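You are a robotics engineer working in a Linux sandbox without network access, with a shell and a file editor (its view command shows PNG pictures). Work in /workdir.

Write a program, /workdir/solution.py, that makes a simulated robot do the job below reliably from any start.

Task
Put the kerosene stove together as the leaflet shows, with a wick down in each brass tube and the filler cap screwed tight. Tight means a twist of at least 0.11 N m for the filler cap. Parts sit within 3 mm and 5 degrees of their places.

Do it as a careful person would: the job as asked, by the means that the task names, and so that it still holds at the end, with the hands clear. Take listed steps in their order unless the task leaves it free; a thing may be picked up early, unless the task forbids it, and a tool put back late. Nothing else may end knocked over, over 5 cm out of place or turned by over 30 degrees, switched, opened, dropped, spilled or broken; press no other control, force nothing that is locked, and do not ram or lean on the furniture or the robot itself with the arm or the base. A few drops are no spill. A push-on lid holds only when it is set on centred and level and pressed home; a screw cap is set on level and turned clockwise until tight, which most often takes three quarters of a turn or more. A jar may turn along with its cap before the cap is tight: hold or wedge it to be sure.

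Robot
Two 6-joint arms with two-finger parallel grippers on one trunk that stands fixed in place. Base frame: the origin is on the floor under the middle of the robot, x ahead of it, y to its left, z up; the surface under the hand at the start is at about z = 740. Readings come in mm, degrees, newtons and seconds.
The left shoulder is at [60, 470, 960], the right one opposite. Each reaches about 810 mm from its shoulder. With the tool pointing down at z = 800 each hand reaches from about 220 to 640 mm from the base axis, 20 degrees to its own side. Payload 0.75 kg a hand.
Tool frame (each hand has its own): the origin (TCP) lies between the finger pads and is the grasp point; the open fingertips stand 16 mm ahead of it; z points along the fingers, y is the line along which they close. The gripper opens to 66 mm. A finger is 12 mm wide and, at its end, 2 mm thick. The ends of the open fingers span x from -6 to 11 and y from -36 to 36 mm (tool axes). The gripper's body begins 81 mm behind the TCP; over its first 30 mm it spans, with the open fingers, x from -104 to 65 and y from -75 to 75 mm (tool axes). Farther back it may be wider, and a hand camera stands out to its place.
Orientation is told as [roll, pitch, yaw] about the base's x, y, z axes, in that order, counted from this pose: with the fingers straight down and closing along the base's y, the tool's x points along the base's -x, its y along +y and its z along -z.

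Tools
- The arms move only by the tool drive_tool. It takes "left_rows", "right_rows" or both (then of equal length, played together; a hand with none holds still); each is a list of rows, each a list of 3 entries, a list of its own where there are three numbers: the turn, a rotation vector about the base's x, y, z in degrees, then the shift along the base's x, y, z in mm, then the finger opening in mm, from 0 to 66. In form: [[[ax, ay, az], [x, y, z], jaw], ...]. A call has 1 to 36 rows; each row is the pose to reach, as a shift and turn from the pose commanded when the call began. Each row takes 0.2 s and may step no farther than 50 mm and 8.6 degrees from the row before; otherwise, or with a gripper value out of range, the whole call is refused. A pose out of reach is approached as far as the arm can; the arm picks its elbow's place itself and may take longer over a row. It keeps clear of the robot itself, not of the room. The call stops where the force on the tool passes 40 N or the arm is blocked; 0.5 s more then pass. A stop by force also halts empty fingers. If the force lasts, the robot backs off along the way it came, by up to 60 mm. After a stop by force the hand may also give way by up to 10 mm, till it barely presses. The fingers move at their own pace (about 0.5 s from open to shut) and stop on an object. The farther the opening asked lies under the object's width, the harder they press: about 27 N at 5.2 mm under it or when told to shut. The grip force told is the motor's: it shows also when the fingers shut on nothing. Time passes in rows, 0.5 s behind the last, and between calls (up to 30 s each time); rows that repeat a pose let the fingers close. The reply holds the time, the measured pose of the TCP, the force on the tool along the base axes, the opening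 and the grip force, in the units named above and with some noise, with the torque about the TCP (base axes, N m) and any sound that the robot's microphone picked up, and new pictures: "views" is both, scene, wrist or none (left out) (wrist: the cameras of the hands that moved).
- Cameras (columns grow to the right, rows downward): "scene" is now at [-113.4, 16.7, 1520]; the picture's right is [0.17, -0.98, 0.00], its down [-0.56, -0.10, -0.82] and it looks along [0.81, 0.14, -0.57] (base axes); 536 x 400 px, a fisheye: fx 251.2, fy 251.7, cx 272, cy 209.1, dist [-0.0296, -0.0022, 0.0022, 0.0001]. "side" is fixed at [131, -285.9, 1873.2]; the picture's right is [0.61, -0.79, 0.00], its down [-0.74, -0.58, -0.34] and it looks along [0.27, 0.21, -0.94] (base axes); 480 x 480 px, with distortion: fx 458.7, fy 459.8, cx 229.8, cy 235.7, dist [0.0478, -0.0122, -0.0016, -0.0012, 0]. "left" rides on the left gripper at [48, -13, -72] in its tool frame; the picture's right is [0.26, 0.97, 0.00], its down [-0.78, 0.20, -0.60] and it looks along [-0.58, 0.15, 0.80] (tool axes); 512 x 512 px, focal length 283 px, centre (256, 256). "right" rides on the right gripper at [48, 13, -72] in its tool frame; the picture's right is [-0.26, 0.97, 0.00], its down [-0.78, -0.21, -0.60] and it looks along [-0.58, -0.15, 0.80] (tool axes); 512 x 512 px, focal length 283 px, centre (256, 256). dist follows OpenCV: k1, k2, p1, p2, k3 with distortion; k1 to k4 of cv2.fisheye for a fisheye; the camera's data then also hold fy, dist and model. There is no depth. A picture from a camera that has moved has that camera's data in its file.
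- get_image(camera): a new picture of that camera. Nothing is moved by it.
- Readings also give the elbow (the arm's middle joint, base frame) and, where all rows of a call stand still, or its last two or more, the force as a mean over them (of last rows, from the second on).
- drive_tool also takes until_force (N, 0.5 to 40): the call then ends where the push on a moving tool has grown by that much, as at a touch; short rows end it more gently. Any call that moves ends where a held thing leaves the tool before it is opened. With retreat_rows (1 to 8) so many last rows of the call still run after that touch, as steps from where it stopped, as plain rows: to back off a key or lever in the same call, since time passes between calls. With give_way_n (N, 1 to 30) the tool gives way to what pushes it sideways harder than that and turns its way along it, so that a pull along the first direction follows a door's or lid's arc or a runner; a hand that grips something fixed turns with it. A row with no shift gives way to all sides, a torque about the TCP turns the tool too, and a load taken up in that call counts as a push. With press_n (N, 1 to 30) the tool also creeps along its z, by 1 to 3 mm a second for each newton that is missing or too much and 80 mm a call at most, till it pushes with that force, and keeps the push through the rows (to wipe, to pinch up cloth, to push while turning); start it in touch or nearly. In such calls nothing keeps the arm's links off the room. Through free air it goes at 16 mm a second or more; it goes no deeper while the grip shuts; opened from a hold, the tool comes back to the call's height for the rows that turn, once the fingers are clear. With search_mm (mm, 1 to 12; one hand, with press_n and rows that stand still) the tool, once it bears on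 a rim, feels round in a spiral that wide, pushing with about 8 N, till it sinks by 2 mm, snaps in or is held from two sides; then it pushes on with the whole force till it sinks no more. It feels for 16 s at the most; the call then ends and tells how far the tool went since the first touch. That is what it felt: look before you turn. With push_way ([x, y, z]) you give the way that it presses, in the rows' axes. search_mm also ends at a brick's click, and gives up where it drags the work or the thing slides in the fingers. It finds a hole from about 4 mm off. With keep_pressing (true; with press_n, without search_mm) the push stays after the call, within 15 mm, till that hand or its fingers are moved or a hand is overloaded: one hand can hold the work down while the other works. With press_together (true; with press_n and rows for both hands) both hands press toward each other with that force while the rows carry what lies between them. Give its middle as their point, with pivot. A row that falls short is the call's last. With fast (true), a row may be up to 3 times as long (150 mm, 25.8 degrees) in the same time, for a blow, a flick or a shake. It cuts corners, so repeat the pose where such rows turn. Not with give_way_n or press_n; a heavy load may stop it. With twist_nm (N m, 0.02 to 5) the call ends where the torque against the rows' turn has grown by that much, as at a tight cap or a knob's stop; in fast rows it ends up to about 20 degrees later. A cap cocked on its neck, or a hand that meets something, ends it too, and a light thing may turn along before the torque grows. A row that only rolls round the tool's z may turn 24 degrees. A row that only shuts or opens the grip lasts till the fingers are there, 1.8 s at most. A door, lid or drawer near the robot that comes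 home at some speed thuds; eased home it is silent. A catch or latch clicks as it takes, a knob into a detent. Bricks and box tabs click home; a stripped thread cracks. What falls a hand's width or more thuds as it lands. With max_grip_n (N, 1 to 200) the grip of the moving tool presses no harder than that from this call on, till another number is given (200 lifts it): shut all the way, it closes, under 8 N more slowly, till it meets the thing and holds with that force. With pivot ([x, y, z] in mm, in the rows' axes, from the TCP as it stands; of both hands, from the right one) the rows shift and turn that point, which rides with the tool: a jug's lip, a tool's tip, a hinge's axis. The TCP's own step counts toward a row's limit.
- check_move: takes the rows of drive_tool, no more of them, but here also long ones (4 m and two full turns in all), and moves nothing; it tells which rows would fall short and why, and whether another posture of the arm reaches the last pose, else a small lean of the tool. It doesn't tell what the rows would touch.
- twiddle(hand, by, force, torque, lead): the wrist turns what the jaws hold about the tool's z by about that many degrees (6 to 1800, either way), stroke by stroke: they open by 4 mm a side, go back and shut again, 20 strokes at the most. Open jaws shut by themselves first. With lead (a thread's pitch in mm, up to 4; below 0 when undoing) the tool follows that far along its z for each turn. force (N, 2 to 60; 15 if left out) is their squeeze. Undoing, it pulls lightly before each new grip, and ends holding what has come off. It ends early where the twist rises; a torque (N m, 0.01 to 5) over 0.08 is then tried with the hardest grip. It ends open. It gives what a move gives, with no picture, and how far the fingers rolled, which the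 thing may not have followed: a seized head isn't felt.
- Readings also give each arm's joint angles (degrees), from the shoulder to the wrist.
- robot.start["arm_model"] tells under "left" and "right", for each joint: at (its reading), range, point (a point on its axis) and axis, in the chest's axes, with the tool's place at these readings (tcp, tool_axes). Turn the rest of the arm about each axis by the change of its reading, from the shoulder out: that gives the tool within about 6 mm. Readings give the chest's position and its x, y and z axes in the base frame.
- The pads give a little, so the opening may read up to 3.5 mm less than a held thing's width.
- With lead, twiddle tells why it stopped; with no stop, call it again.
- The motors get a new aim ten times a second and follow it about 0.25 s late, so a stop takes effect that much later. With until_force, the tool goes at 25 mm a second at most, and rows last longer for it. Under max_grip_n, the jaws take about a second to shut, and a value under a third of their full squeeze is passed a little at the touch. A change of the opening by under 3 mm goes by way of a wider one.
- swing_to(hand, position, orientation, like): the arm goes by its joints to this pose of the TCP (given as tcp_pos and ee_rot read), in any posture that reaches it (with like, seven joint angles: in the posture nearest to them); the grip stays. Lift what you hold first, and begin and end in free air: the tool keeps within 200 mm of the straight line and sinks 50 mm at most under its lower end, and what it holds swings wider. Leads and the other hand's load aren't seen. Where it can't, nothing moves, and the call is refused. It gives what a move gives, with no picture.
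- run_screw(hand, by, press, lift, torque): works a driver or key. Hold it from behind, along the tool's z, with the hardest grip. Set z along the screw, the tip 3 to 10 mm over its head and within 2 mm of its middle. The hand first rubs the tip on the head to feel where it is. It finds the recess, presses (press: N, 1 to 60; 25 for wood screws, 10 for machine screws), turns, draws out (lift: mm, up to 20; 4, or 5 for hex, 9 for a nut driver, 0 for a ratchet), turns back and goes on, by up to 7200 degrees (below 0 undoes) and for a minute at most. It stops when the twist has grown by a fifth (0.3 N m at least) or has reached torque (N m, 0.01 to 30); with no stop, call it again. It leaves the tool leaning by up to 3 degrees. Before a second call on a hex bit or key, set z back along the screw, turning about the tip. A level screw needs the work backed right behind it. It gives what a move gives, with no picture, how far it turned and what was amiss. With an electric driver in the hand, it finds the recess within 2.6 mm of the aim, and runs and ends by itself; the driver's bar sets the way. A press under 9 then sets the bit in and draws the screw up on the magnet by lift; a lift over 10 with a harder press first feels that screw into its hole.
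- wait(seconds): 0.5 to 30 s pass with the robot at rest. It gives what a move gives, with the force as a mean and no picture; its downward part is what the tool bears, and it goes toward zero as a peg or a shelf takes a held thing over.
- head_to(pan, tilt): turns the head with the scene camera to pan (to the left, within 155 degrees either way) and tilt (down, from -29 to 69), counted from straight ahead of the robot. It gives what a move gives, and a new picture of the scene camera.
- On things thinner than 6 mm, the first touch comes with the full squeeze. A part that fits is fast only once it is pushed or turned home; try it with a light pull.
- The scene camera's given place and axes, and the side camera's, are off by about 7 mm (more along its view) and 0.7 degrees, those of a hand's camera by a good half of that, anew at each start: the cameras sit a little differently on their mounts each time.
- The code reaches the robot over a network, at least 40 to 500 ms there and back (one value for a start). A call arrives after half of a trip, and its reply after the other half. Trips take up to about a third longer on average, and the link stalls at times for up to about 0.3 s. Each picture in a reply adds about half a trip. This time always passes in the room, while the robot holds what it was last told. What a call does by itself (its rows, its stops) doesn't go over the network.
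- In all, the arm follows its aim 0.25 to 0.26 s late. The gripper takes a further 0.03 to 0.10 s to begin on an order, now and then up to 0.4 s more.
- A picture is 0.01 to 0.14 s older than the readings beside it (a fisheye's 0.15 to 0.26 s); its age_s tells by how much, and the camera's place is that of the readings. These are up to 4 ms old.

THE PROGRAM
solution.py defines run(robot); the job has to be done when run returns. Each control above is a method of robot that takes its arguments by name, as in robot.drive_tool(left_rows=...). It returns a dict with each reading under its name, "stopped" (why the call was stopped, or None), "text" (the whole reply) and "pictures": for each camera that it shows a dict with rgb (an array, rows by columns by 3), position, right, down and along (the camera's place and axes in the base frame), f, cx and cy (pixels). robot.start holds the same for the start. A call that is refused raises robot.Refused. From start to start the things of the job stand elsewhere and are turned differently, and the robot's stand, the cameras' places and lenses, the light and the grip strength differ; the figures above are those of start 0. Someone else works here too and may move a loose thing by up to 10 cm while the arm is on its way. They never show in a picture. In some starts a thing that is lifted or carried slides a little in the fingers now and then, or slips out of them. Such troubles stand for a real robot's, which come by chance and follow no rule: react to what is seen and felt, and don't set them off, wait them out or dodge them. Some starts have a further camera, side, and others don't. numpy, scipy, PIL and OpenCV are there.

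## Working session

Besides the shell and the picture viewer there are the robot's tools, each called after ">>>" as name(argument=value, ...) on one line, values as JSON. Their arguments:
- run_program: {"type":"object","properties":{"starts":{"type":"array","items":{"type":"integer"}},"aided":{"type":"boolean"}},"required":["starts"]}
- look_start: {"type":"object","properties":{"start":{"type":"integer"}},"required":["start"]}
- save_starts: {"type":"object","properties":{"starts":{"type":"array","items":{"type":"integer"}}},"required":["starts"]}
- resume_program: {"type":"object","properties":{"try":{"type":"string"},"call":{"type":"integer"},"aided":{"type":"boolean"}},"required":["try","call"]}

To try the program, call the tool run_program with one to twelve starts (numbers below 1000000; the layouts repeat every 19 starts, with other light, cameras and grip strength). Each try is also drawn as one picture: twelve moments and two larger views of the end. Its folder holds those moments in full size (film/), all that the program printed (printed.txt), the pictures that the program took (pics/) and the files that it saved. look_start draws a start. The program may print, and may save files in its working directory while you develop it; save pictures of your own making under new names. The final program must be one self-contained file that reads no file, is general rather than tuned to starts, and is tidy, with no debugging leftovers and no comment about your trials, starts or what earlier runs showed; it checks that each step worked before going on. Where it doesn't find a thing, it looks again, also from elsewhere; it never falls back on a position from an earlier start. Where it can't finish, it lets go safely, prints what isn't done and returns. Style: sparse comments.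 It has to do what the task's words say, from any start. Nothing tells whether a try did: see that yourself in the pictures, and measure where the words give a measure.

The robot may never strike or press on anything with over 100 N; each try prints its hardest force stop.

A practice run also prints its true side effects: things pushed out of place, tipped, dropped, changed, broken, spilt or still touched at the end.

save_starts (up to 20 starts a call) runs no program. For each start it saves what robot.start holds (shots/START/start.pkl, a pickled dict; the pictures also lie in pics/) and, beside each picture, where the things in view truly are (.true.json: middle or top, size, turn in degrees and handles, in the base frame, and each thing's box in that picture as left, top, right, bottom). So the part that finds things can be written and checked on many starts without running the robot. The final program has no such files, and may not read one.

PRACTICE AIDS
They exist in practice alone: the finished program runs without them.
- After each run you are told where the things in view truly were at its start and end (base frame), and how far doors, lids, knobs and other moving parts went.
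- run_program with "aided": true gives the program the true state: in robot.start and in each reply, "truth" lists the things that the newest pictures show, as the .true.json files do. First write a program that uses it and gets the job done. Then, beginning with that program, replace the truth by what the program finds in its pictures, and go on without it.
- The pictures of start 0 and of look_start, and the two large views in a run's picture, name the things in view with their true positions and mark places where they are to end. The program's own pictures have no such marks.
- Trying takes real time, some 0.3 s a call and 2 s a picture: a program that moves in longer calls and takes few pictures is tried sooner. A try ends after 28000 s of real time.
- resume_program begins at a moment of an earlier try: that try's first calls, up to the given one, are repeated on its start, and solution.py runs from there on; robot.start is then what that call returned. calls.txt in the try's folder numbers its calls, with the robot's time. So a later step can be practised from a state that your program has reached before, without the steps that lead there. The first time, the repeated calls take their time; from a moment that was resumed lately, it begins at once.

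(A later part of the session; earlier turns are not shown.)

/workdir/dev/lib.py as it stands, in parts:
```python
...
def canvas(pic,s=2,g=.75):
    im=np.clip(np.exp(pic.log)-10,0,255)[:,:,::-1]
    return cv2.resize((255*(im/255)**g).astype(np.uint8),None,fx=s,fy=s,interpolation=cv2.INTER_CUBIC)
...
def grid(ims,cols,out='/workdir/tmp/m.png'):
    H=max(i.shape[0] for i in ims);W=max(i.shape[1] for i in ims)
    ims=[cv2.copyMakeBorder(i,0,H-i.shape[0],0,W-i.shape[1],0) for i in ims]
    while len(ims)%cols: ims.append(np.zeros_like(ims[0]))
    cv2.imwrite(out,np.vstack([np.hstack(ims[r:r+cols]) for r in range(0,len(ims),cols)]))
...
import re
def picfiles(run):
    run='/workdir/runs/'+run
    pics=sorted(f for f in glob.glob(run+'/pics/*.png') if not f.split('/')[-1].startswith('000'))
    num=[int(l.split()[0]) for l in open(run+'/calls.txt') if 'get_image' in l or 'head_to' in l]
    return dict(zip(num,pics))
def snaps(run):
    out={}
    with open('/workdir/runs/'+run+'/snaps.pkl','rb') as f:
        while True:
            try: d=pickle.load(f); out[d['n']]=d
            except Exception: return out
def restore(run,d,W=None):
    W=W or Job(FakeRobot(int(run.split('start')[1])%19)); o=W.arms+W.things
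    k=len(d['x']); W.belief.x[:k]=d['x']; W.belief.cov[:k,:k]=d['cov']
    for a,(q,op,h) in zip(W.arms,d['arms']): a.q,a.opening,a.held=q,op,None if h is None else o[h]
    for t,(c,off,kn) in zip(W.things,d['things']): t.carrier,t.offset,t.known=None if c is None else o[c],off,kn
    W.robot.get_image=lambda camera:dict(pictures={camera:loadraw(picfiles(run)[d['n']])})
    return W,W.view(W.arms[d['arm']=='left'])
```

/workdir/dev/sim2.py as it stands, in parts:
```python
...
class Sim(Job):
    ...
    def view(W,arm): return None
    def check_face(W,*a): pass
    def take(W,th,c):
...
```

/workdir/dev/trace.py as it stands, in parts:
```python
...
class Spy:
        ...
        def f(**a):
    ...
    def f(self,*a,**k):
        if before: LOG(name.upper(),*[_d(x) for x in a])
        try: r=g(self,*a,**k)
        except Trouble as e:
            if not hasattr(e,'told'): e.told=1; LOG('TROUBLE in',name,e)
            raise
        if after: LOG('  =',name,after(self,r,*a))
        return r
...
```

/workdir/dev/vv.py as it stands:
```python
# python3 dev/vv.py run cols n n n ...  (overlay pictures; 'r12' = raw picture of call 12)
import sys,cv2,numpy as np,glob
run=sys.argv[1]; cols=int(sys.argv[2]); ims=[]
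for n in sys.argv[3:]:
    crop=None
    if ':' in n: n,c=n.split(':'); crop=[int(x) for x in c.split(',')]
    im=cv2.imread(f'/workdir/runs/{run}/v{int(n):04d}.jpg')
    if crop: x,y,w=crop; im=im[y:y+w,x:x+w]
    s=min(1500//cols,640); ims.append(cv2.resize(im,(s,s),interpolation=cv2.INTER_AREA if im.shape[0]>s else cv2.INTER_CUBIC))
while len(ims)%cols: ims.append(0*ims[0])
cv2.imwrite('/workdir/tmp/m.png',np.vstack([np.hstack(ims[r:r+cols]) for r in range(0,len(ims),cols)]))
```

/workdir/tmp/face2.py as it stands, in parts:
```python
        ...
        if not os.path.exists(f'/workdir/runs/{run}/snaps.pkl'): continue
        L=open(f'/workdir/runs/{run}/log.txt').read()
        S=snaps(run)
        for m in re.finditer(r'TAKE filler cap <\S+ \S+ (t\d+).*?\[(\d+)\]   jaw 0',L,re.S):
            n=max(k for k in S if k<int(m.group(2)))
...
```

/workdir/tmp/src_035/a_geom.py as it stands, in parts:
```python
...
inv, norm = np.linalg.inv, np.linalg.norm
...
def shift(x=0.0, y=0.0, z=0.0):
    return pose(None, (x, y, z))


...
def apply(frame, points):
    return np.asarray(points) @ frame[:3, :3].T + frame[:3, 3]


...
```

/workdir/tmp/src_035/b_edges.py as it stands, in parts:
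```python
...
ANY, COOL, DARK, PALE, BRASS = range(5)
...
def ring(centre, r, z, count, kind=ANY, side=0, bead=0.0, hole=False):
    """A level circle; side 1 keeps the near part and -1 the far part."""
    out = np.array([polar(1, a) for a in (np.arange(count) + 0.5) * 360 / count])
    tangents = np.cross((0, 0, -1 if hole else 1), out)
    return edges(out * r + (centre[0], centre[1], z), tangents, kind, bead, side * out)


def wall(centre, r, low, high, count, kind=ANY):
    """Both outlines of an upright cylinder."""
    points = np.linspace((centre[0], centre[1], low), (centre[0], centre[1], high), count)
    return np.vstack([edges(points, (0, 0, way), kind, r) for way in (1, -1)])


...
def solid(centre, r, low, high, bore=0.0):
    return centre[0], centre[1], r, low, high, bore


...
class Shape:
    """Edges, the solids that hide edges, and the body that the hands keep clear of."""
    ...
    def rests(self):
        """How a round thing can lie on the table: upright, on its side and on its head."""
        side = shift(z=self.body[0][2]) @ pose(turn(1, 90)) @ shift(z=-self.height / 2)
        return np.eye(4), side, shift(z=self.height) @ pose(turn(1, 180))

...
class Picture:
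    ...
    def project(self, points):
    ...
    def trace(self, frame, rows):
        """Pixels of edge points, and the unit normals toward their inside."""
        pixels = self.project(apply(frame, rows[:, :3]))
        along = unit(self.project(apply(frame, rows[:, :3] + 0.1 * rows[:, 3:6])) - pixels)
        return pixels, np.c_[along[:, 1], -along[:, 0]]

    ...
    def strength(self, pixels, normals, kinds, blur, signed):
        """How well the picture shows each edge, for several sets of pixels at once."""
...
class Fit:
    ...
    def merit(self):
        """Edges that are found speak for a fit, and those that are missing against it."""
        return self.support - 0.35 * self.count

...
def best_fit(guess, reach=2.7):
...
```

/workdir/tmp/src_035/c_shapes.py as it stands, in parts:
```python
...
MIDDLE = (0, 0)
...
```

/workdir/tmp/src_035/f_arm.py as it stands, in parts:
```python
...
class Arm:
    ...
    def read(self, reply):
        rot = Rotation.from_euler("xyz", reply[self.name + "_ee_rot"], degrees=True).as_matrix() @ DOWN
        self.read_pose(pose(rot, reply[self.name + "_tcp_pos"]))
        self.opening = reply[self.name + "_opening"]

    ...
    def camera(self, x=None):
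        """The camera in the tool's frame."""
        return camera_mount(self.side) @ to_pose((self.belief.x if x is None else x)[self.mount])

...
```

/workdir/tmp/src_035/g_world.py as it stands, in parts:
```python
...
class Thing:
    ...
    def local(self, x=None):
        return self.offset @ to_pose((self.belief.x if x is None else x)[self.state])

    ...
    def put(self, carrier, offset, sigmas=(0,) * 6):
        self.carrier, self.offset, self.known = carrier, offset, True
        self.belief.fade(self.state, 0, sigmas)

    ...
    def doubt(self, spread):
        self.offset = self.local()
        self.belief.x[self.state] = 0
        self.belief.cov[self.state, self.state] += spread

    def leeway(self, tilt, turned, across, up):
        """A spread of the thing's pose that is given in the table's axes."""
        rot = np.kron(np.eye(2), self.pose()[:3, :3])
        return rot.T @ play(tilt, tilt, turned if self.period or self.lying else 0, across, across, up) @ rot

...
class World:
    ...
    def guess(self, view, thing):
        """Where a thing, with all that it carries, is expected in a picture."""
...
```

```bash
cd /workdir; grep -v "see \(tank\|heat\|wick block\|pan\|narrow\|wide\)" runs/036_start314/log.txt | sed 's/  */ /g; s/\[ /[/g' | cut -c1-170 | tail -120
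```

```text
[27] see filler cap NO 0.24/0 n54 [-0. -0.1 -0. 0.5 0.4 -0. ]
[31] = calibrate_mount True [-0.1 -0.2 0.3 -1.2 2.9 3.1]
[33] see filler cap NO 0.21/0 n54 [0. 0. 0. -0.5 0.3 0.1]
[33] CALIBRATE left
[40] = calibrate_mount True [0.1 -0. -0.2 -2.2 -6.9 0.8]
[42] TAKE filler cap <2.17 left t10 a160>
[45] see filler cap ok 0.38/1 n50 [-0.1 0.1 0. -0.5 0.6 -0. ]
[47] see filler cap ok 0.40/2 n51 [0. 0. 0. -0.5 0.4 0.1]
[51] see filler cap NO 0.27/1 n53 [-0. 0. 0. -0.1 0.1 0.2]
[51] see filler cap NO 0.25/2 n44 [-0.1 0.1 -0. -6.1 2.5 -0.8]
[51] TROUBLE in take the filler cap is not where it was
[51] RECOVER
[53] FIND filler cap
[60] = weigh 0.61/n44 0.41/n42
[60] = make_out True at [437.1 85.8 747.3] -> [411. 101.6 747.3] lean 0 axis [-0. 0. 1.] 
[60] RECOVER
[61] FIND filler cap
[67] = weigh 0.54/n43 0.48/n42
[67] = make_out True at [437.3 85.8 747.2] -> [411.3 101.6 747.3] lean 0 axis [0. -0. 1.] 
[67] TAKE filler cap <4.26 left t20 a160>
[70] see filler cap ok 0.49/0 n19 [-0.1 -0. 0. 0.2 0.3 -0. ]
[72] see filler cap ok 0.31/1 n50 [0.1 0. -0. -0.4 0.2 0.1]
[75] see filler cap NO 0.17/0 n50 [0.1 -0. 0. -0. 0. 0. ]
[75] see filler cap ok 0.38/1 n45 [0.1 -0.1 -0. -4.3 1.6 1. ]
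[79] jaw 0 op 28.2 grip 32 F[3.4 -2.5 -0.4] T[-4. 4. 3.]
[80] SET_IN left [91.2 0. 65. ] 340
[85] = watch [-81.9 -117.6 117.1] t35 y101
[87] = weigh 0.40/n17 0.42/n32
[87] = gauge op 28.2 F[-3.7 5. -0.6] pad [-2.2 1.7 8.2] tilt 18.0 lean 2.3 [429.2 -74.9 858.7] 
[87] TROUBLE in set_in the filler cap has turned in the fingers
[87] RECOVER
[89] SET_ASIDE left [340. -45. 740.]
[92] = watch [-186.2 -125.8 174.6] t35 y102
[94] = weigh 0.11/n8 0.36/n30
[94] TROUBLE in gauge the filler cap does not sit in the fingers as it should
[98] jaw 40 op 40.1 grip 0 F[-0.8 1.5 1.1] T[1. -1. 1.]
[99] TAKE filler cap <0.24 right t0 a280>
[103] see filler cap ok 0.49/1 n54 [0. 0. 0. -2.9 0.8 0.1]
[105] see filler cap ok 0.43/0 n54 [-0. 0. 0. 0.6 0.1 0.1]
[110] see filler cap ok 0.50/1 n54 [0. -0. -0. -0.4 0. -0.1]
[112] TROUBLE in take the filler cap stands on its head
[112] RECOVER
[113] SET_RIGHT filler cap [[91.2 0. 65. ]]
[113] TAKE filler cap <3.73 right t140 a340>
[115] see filler cap ok 0.44/0 n79 [-0.1 0. 0. 1.5 0.6 0. ]
[117] see filler cap ok 0.43/6 n79 [0.1 -0.2 -0.1 -1.9 -2. -0.5]
[123] see filler cap ok 0.31/3 n79 [-0. -0.1 0. 0.7 0.2 -0.5]
[127] jaw 0 op 28.7 grip 33 F[0.3 1.1 0.1] T[-7. -2. -4.]
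[128] SET_ASIDE right [348.2 -2.5 754.4]
[131] = watch [-80.9 191.7 165. ] t34 y-93
[133] = weigh 0.73/n14 0.56/n55
[133] = gauge op 28.7 F[0.4 2.4 -1.7] pad [-0.5 0.2 5.3] tilt 140.8 lean 91.2 [347.2 -2.5 790.2] 
[137] = weigh 0.60/n11 0.63/n53
[137] = gauge op 28.7 F[-0.2 -1.5 1.8] pad [-0.3 0.2 5.3] tilt 140.6 lean 89.9 [348.7 -2.1 762.3] 
[143] = weigh 0.65/n9 0.57/n53
[143] = gauge op 28.7 F[-2. -1.7 1.1] pad [-0.2 0.2 5.3] tilt 140.5 lean 90.4 [347.7 -2. 752.2] 
[144] jaw 40 op 40.0 grip 0 F[-0.5 -0.1 1.3] T[-1. 4. 3.]
[145] SET_RIGHT filler cap [[91.2 0. 65. ]]
[145] TROUBLE in set_right the filler cap is out of reach
[145] RECOVER
[147] FIND filler cap
[154] = weigh 0.52/n54 0.50/n54
[154] = make_out True at [383.8 -17.9 747.3] -> [359.2 -5.1 754.4] lean 90 axis [-0.9 -0.4 0. ] 
[154] SET_RIGHT filler cap [[91.2 0. 65. ]]
[154] TAKE filler cap <0.93 right t50 a0>
[156] see filler cap ok 0.56/0 n54 [0.1 -0. 0. -0.1 1.3 -0.4]
[157] text: right hand out of reach, approached as far as the arm can: row 12 (row 12: the arm would meet the robot's body; short by 12.0 mm and 0.0 degrees)
[157] TROUBLE in take the right arm was stopped: out of reach
[157] RECOVER
[158] SET_RIGHT filler cap [[91.2 0. 65. ]]
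[158] TAKE filler cap <0.96 right t40 a180>
[163] see filler cap ok 0.42/1 n52 [0.3 -0.1 0. 1. 0.5 1. ]
[167] see filler cap ok 0.44/3 n53 [-0.7 0.1 0.1 1.1 -0.4 -0.8]
[168] jaw 0 op 28.2 grip 33 F[-1.3 -2. 0.9] T[2. 3. -2.]
[169] SET_ASIDE right [355. 0. 740.]
[172] = watch [37.6 223.9 173.4] t35 y-281
[174] = weigh 0.00/n0 0.61/n32
[174] = gauge op 28.2 F[-0.1 -2.3 0.6] pad [-0.8 -0.1 10.5] tilt 40.1 lean 0.4 [355.4 0.7 776.3] 
[178] = weigh 0.00/n0 0.54/n31
[178] = gauge op 28.2 F[-0.5 2.2 0.2] pad [-0.9 -0.1 10.4] tilt 39.9 lean 0.0 [354.3 0.4 747.8] 
[183] = weigh 0.55/n10 0.55/n31
[183] = gauge op 28.2 F[-0.8 0.7 2.4] pad [-0.9 -0. 10.5] tilt 39.8 lean 0.2 [355.8 1.6 739.5] 
[184] jaw 40 op 40.5 grip 0 F[0.1 -1. 1.6] T[0. 0. 4.]
[185] TAKE filler cap <0.41 right t10 a60>
[189] see filler cap ok 0.49/0 n53 [0. 0. 0. -0.3 1.7 -0. ]
[191] see filler cap ok 0.51/1 n54 [0. -0. 0. -0.6 -0.4 -0.4]
[195] see filler cap ok 0.50/0 n54 [0. -0. 0. 0. -0. -0.3]
[196] TROUBLE in take the filler cap stands on its head
[196] RECOVER
[198] SET_RIGHT filler cap [[91.2 0. 65. ]]
[198] TAKE filler cap <3.74 left t140 a180>
[202] see filler cap ok 0.54/2 n80 [-0.1 -0. -0. -2.5 1.3 0. ]
[204] see filler cap ok 0.40/3 n80 [0.1 0.1 0.1 1.4 -1. -0.1]
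[208] see filler cap ok 0.37/2 n77 [-0. -0.1 0. -0.3 -0.4 -0.5]
[211] jaw 0 op 28.5 grip 33 F[-0.7 0.5 0.1] T[8. -3. 2.]
[212] SET_ASIDE left [348.2 2.5 754.4]
[215] = watch [-31.3 -204.2 163. ] t34 y108
[217] = weigh 0.02/n13 0.62/n52
[217] = gauge op 28.5 F[0.2 -2.3 -1.5] pad [0.1 0.3 5.5] tilt 140.3 lean 90.4 [349.4 2.6 792.3] 
[222] = weigh 0.00/n0 0.58/n52
[222] = gauge op 28.5 F[1.6 -3.8 -2.2] pad [0. 0.3 5.5] tilt 140.1 lean 89.8 [348.4 3. 762.3] 
[229] = weigh 0.00/n0 0.58/n51
[229] = gauge op 28.5 F[-1.4 2.4 1. ] pad [-0.1 0.3 5.5] tilt 140.0 lean 89.8 [347.9 2.6 754.1] 
[230] jaw 40 op 40.2 grip 0 F[-1.2 3.1 0.5] T[-2. -4. 3.]
[231] SET_RIGHT filler cap [[91.2 0. 65. ]]
[231] TROUBLE in set_right the filler cap is out of reach
[231] RECOVER
[233] FIND filler cap
[240] = weigh 0.50/n78 0.61/n54
[240] = make_out True at [374. -11.7 747.2] -> [350.4 -1.9 754.5] lean 90 axis [0.9 -0.3 0. ] 
[240] SET_RIGHT filler cap [[91.2 0. 65. ]]
[240] TROUBLE in set_right the filler cap is out of reach
[240] RECOVER
[241] FIND filler cap
[247] = weigh 0.45/n78 0.62/n54
[247] = make_out True at [373.9 -11.5 747.2] -> [351.3 -2.1 754.5] lean 90 axis [0.9 -0.3 0. ] 
[247] SET_RIGHT filler cap [[91.2 0. 65. ]]
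[247] TROUBLE in set_right the filler cap is out of reach
[247] WITHDRAW
[248] END cpu 175 turned 0 1130.9
```

```bash
cd /workdir && cat tmp/sim/a1.txt tmp/sim/b1.txt | cut -c1-330; ps aux | grep sim2 | head -3
```

```text
 0  (490,-139) | | r10 (r20/60) | r35 r35 r25 r25 r15 r15 | r15 | l0S(295,-30)>r0 | l0S(295,-45)>r0 | r0  61s  
 0 tank (445,-97) | | r10 (r20/60) | r35 r25 r25 l45 r35 r35 | r15 | l0S(295,-15)>r0 | l0S(430,105)>r35 | r0  56s  
 2  (498,-13) | | l20 (l30/60) | l35 l45 l35 l35 l35 l25 | r35 | l35 | l35 | r25  26s  
 2 tank (479,34) | | l0 (l30/50) | l25 l35 l25 l25 l15 l15 | l25 | l25 | l25 | r0S(295,-60)>l25  35s  
Traceback (most recent call last):
  File "/workdir/dev/sim2.py", line 59, in <module>
    print('%2d'%n,which or '','(%.0f,%.0f)'%tuple(p[:2]),go(W),flush=True)
                                                         ~~^^^
  File "/workdir/dev/sim2.py", line 51, in go
    with contextlib.redirect_stdout(io.StringIO()) as b: W.work()
                                                         ~~~~~~^^
  File "/workdir/src/l_job.py", line 141, in work
    self.persist(steps[0][1])
    ~~~~~~~~~~~~^^^^^^^^^^^^^
  File "/workdir/dev/sim2.py", line 35, in persist
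    def persist(W,step): W.o+='| '; Job.persist(W,step)
                                    ~~~~~~~~~~~^^^^^^^^
  File "/workdir/src/l_job.py", line 113, in persist
    if step():
       ~~~~^^
  File "/workdir/src/l_job.py", line 79, in tighten
    if self.advance([self.cap]) and not self.tight:
       ~~~~~~~~~~~~^^^^^^^^^^^^
  File "/workdir/src/l_job.py", line 27, in advance
    self.take(thing, direct)
    ~~~~~~~~~^^^^^^^^^^^^^^^
  File "/workdir/dev/sim2.py", line 16, in take
    W.o+=D(c); Job.take(W,th,c); c.arm.opening=W.handling[th].jaws[1]
               ~~~~~~~~^^^^^^^^
  File "/workdir/src/k_steps.py", line 49, in take
    if thing is self.cap and thing.handled and not thing.lying and self.bore_shows(self.view(arm)):
                                                                   ~~~~~~~~~~~~~~~^^^^^^^^^^^^^^^^
  File "/workdir/src/i_search.py", line 73, in bore_shows
    pixels, normals = view.picture.trace(self.guess(view, self.cap).frame, bore)
                      ^^^^^^^^^^^^
AttributeError: 'NoneType' object has no attribute 'picture'
 1  (487,-101) | | l30 (l30/40) | l45 r35 r35 l45 r35 r25 | r15 | l0S(310,0)>r15 | l0S(310,-15)>r15 | r0  58s  
 1 tank (529,-69) | | l30 (l30/40) | r35 r45 r35 l45 r25 r25 | r25 | l0S(325,-15)>r25 | l0S(325,-30)>r35 | r25  56s  
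Traceback (most recent call last):
  File "/workdir/dev/sim2.py", line 59, in <module>
    print('%2d'%n,which or '','(%.0f,%.0f)'%tuple(p[:2]),go(W),flush=True)
                                                         ~~^^^
  File "/workdir/dev/sim2.py", line 51, in go
    with contextlib.redirect_stdout(io.StringIO()) as b: W.work()
                                                         ~~~~~~^^
  File "/workdir/src/l_job.py", line 141, in work
    self.persist(steps[0][1])
    ~~~~~~~~~~~~^^^^^^^^^^^^^
  File "/workdir/dev/sim2.py", line 35, in persist
    def persist(W,step): W.o+='| '; Job.persist(W,step)
                                    ~~~~~~~~~~~^^^^^^^^
  File "/workdir/src/l_job.py", line 113, in persist
    if step():
       ~~~~^^
  File "/workdir/src/l_job.py", line 79, in tighten
    if self.advance([self.cap]) and not self.tight:
       ~~~~~~~~~~~~^^^^^^^^^^^^
  File "/workdir/src/l_job.py", line 27, in advance
    self.take(thing, direct)
    ~~~~~~~~~^^^^^^^^^^^^^^^
  File "/workdir/dev/sim2.py", line 16, in take
    W.o+=D(c); Job.take(W,th,c); c.arm.opening=W.handling[th].jaws[1]
               ~~~~~~~~^^^^^^^^
  File "/workdir/src/k_steps.py", line 49, in take
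    if thing is self.cap and thing.handled and not thing.lying and self.bore_shows(self.view(arm)):
                                                                   ~~~~~~~~~~~~~~~^^^^^^^^^^^^^^^^
  File "/workdir/src/i_search.py", line 73, in bore_shows
    pixels, normals = view.picture.trace(self.guess(view, self.cap).frame, bore)
                      ^^^^^^^^^^^^
AttributeError: 'NoneType' object has no attribute 'picture'
agent    11923  0.0  0.0   4320  2632 ?        S    08:08   0:00 grep sim2
```

```bash
cd /workdir && sed -i 's/    def check_face(W,\*a): pass/    def bore_shows(W,*a): return False/' dev/sim2.py && (nohup python3 dev/sim2.py 4,6,8,10,12,14,16,18,3,5,7,9,11,13,15,17 1 - tank > tmp/sim/a1.txt 2>&1 &) ; cat > tmp/capv.py <<'E'
exec(open('/workdir/dev/lib.py').read())
run='036_start314'; S=snaps(run); print(sorted(S))
pf=sorted(f for f in glob.glob(f'/workdir/runs/{run}/pics/*.png')); print(len(pf),[f.split('/')[-1] for f in pf[:8]]); print(open(f'/workdir/runs/{run}/calls.txt').read()[:300])
print(sorted(picfiles(run))[:40])
E
python3 tmp/capv.py
```

```text
[5, 8, 10, 13, 16, 19, 22, 24, 27, 29, 31, 33, 36, 38, 40, 42, 45, 47, 51, 58, 60, 65, 67, 70, 72, 75, 78, 83, 86, 87, 93, 94, 103, 105, 110, 112, 115, 117, 123, 132, 133, 136, 137, 142, 143, 152, 154, 156, 161, 163, 167, 173, 174, 177, 178, 182, 183, 189, 191, 195, 196, 202, 204, 208, 216, 217, 221, 222, 228, 229, 238, 240, 245, 247]
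80 ['095_scene.png', '097_right.png', '101_left.png', '104_left.png', '108_right.png', '111_left.png', '115_right.png', '119_left.png']
1 2.1 s drive_tool
2 4.4 s drive_tool
3 9.5 s drive_tool
4 14.2 s drive_tool
5 15.6 s head_to
6 22.5 s drive_tool
7 22.6 s get_image
8 32.3 s drive_tool
9 39.2 s drive_tool
10 39.4 s get_image
11 46.7 s drive_tool
12 46.9 s get_image
13 58.7 s drive_tool
14 63.4 s drive_tool
15 63.8 s get_image
16 7
[5, 7, 10, 12, 15, 18, 21, 24, 27, 29, 31, 33, 36, 38, 40, 42, 44, 46, 51, 59, 61, 63, 68, 70, 73, 75, 78, 81, 84, 87, 89, 92, 94, 96, 98, 101, 103, 105, 107, 110]
```

```bash
cd /workdir && python3 - <<'E'
s=open('dev/lib.py').read()
s=s.replace("    return dict(zip(num,pics))","    off=OFF.get(run.split('/')[-1],0); num=[n-off for n in num if n>off]\n    return dict(zip(num,pics))").replace("def picfiles(run):","OFF={'036_start314':65}\ndef picfiles(run):")
open('dev/lib.py','w').write(s)
E
cat > tmp/capv.py <<'E'
exec(open('/workdir/dev/lib.py').read())
run='036_start314'; S=snaps(run); ims=[]
for n,p in((22,(411,101)),(24,(411,101)),(58,(411,101)),(60,(411,101)),(65,(411,101)),(67,(411,101)),(45,(411,101)),(51,(411,101)),(75,(411,101)),(78,(411,101)),(112,(338,-44)),(196,(356,1)),(152,(355,-4)),(154,(355,-4)),(156,(355,-4)),(163,(355,-4)),(167,(355,-4)),(238,(351,-2)),(240,(351,-2)),(245,(351,-2)),(247,(351,-2))):
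    W,v=restore(run,S[n]); c=apply(inv(v.camera(W.belief.x)),[(*p,748)]); u=v.picture.project(c)[0]; r=int(283*30/c[0,2])
    im=cv2.getRectSubPix(canvas(v.picture,1),(2*r,2*r),tuple(map(float,u))); im=cv2.resize(im,(200,200),interpolation=cv2.INTER_CUBIC); cv2.putText(im,str(n),(3,15),0,.5,(0,255,255),1); ims.append(im)
grid(ims,7)
E
python3 tmp/capv.py
```

```text
(no output)
```

View /workdir/tmp/m.png

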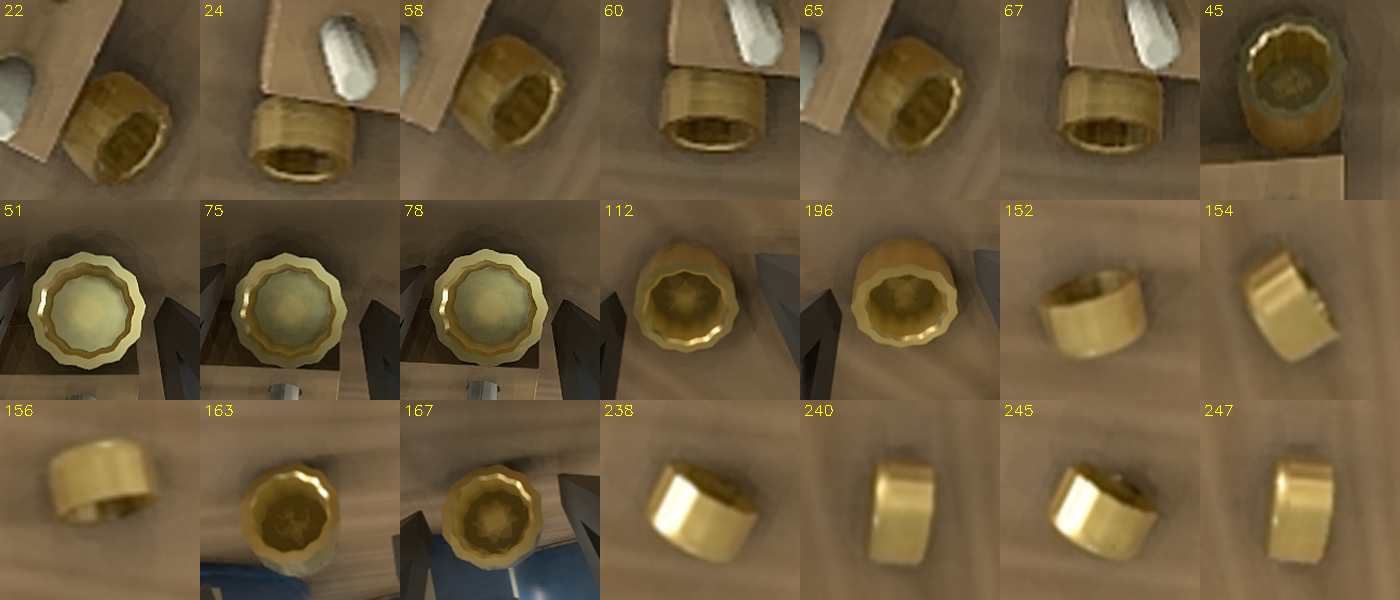

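```bash
cd /workdir && cat > tmp/face3.py <<'E'
exec(open('/workdir/dev/lib.py').read())
def shape(r,n):
    return Shape([ring(MIDDLE, 13.1, 14.5, 44, BRASS, -1, 1.5), wall(MIDDLE, 14.6, 2, 13, 5, BRASS),
                  ring(MIDDLE, 14.6, 0.2, 44, BRASS, 1), ring(MIDDLE, r, 0.3, n)], [solid(MIDDLE, 14.4, 0, 15)])
V=[shape(11,48),shape(11.6,48)]
def both(W,v):
    cap=W.cap; base=cap.local(); o=[]; x0,c0=W.belief.x.copy(),W.belief.cov.copy()
    for sh in V:
        cap.shape=sh; m=[]
        for off in (base,base@sh.rests()[2]):
            W.belief.x,W.belief.cov=x0.copy(),c0.copy()
            cap.put(None,off); cap.doubt(cap.leeway(0.3,2,2.5,0.5))
            m.append(best_fit(W.guess(v,cap)).merit())
        o.append(m[1]-m[0])
    return np.array(o)
run='036_start314'; S=snaps(run)
for n in (45,47,51,72,75,78,103,105,110,112,161,163,167,189,191,195,196):
    W,v=restore(run,S[n]); print(n,both(W,v),flush=True)
A=[]
for run in sorted(os.listdir('/workdir/runs')):
    if run[:3] in('026','027','034'):
        L=open(f'/workdir/runs/{run}/log.txt').read(); S=snaps(run)
        for m in re.finditer(r'TAKE filler cap <\S+ \S+ (t\d+).*?\[(\d+)\]   jaw 0',L,re.S):
            ks=sorted(k for k in S if k<int(m.group(2))); r=[]
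            for n in ks[-2:]:
                W,v=restore(run,S[n]); r+=list(both(W,v))
            A.append(r)
            if max(r)>-5: print(run,m.group(1),np.array(r),flush=True)
A=np.array(A); print(len(A),A.max(0),np.median(A,0))
E
timeout 570 python3 tmp/face3.py
```

```text
45 [-3.81 -6.28]
47 [9.38 2.99]
51 [-0.39  0.48]
72 [1.1  0.88]
75 [ -3.16 -10.12]
78 [-4.12 -7.46]
103 [12.86 12.41]
105 [12.27 11.8 ]
110 [2.7  8.09]
112 [2.23 7.99]
161 [0. 0.]
163 [17.06  3.68]
167 [13.09  2.86]
189 [12.18 11.15]
191 [ 6.45 12.37]
195 [0.87 7.39]
196 [1.17 6.66]
026_start105 t30 [-12.59  -6.25  -3.82  -1.05]
027_start124 t30 [-15.49  -9.95  -9.16  -4.09]
034_start200 t30 [-10.82  -3.92  -8.76  -3.06]
034_start203 t20 [-20.96 -16.45  -5.5   -4.84]
41 [-9.64 -3.92 -3.82 -1.05] [-15.68 -13.91 -15.66 -13.58]
```

```bash
cd /workdir && cat > tmp/face4.py <<'E'
exec(open('/workdir/dev/lib.py').read())
def meas(W,v):
    frame=W.guess(v,W.cap).frame; pic=v.picture; o=[]
    eye=inv(frame)[:3,3]-(0,0,14.5); ang=math.degrees(math.acos(eye[2]/norm(eye)))
    for rs,w,pc in(((10,10.8,11.6,12.4),4,30),((10,10.8,11.6),4,25),((9.5,10.3,11.1),4,25)):
        best=0
        for dx,dy in itertools.product(np.arange(-w,w+.1,1),repeat=2):
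            s=[]
            for r in rs:
                u,n=pic.trace(frame,ring((dx,dy),r,14.5,24)); s.append(pic.strength(u[None],n,None,1,False)[0])
            best=max(best,np.percentile(np.max(s,0),pc))
        o.append(best)
    return np.r_[np.array(o)*1000,ang,norm(eye)].round()
run='036_start314'; S=snaps(run)
for n in (45,47,51,72,75,78,103,105,110,112,163,167,189,191,195,196,58,60,65,67):
    W,v=restore(run,S[n])
    if n in(58,60,65,67): W.cap.put(None,shift(411,101.6,740))
    print(n,meas(W,v),flush=True)
A=[]
for run in sorted(os.listdir('/workdir/runs')):
    if run[:3] in('026','027','034'):
        L=open(f'/workdir/runs/{run}/log.txt').read(); S=snaps(run)
        for m in re.finditer(r'TAKE filler cap <\S+ \S+ (t\d+).*?\[(\d+)\]   jaw 0',L,re.S):
            ks=sorted(k for k in S if k<int(m.group(2))); r=[]
            for n in ks[-2:]:
                W,v=restore(run,S[n]); r+=list(meas(W,v))
            A.append(r)
            if max(r[:3]+r[5:8])>45: print(run,m.group(1),np.array(r),flush=True)
A=np.array(A); print(len(A),A.max(0),np.median(A,0))
E
timeout 570 python3 tmp/face4.py
```

```text
45 [ 98.  81.  76.  13. 287.]
47 [214. 202. 170.  35. 107.]
51 [152.  52.  32.  46.  88.]
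72 [197. 121. 108.  41. 114.]
75 [64. 40. 40. 55. 91.]
78 [56. 23. 22. 57. 89.]
103 [268. 254. 243.   8. 296.]
105 [213. 187. 176.  21. 115.]
110 [167. 127. 146.  28.  86.]
112 [178. 152. 127.  30.  84.]
163 [177. 165. 177.  24. 121.]
167 [137. 111. 109.  15.  84.]
189 [281. 280. 264.  11. 289.]
191 [168. 163. 159.  29. 109.]
195 [143. 137. 137.  40.  85.]
196 [147. 142. 139.  40.  85.]
58 [ 86.  73.  72.  20. 265.]
60 [112.  90.  76.  20. 266.]
65 [ 88.  75.  68.  20. 263.]
67 [118.  92.  73.  20. 267.]
026_start105 t30 [ 27.  18.  20.  46. 107.  66.  41.  41.  60.  89.]
026_start107 t10 [ 28.  14.  13.  32. 118.  54.  26.  25.  42.  98.]
027_start116 t20 [ 34.  19.  19.  41. 118.  51.  36.  31.  52.  99.]
027_start118 t30 [ 77.  22.  20.  47. 110.  72.  38.  36.  61.  94.]
027_start124 t30 [ 46.  21.  21.  50. 110.  53.  31.  25.  61.  95.]
034_start200 t30 [ 42.  20.  17.  48. 105.  48.  33.  27.  60.  88.]
41 [ 77.  22.  21.  50. 123.  72.  41.  41.  61.  99.] [ 26.  11.  10.  32. 115.  27.  13.  12.  42.  91.]
```

```bash
cd /workdir && python3 dev/vv.py 036_start314 3 45 47 51 72 75 87; cat tmp/sim/a1.txt | cut -c1-300
```

```text
 4  (524,-48) | | r0S(355,-60)>l30 TOW(526,34) TOW(477,28) (l20/60) | l35 l35 l25 l15 l25 l15 | r35 | l25 | l25 | r25  49s  
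```

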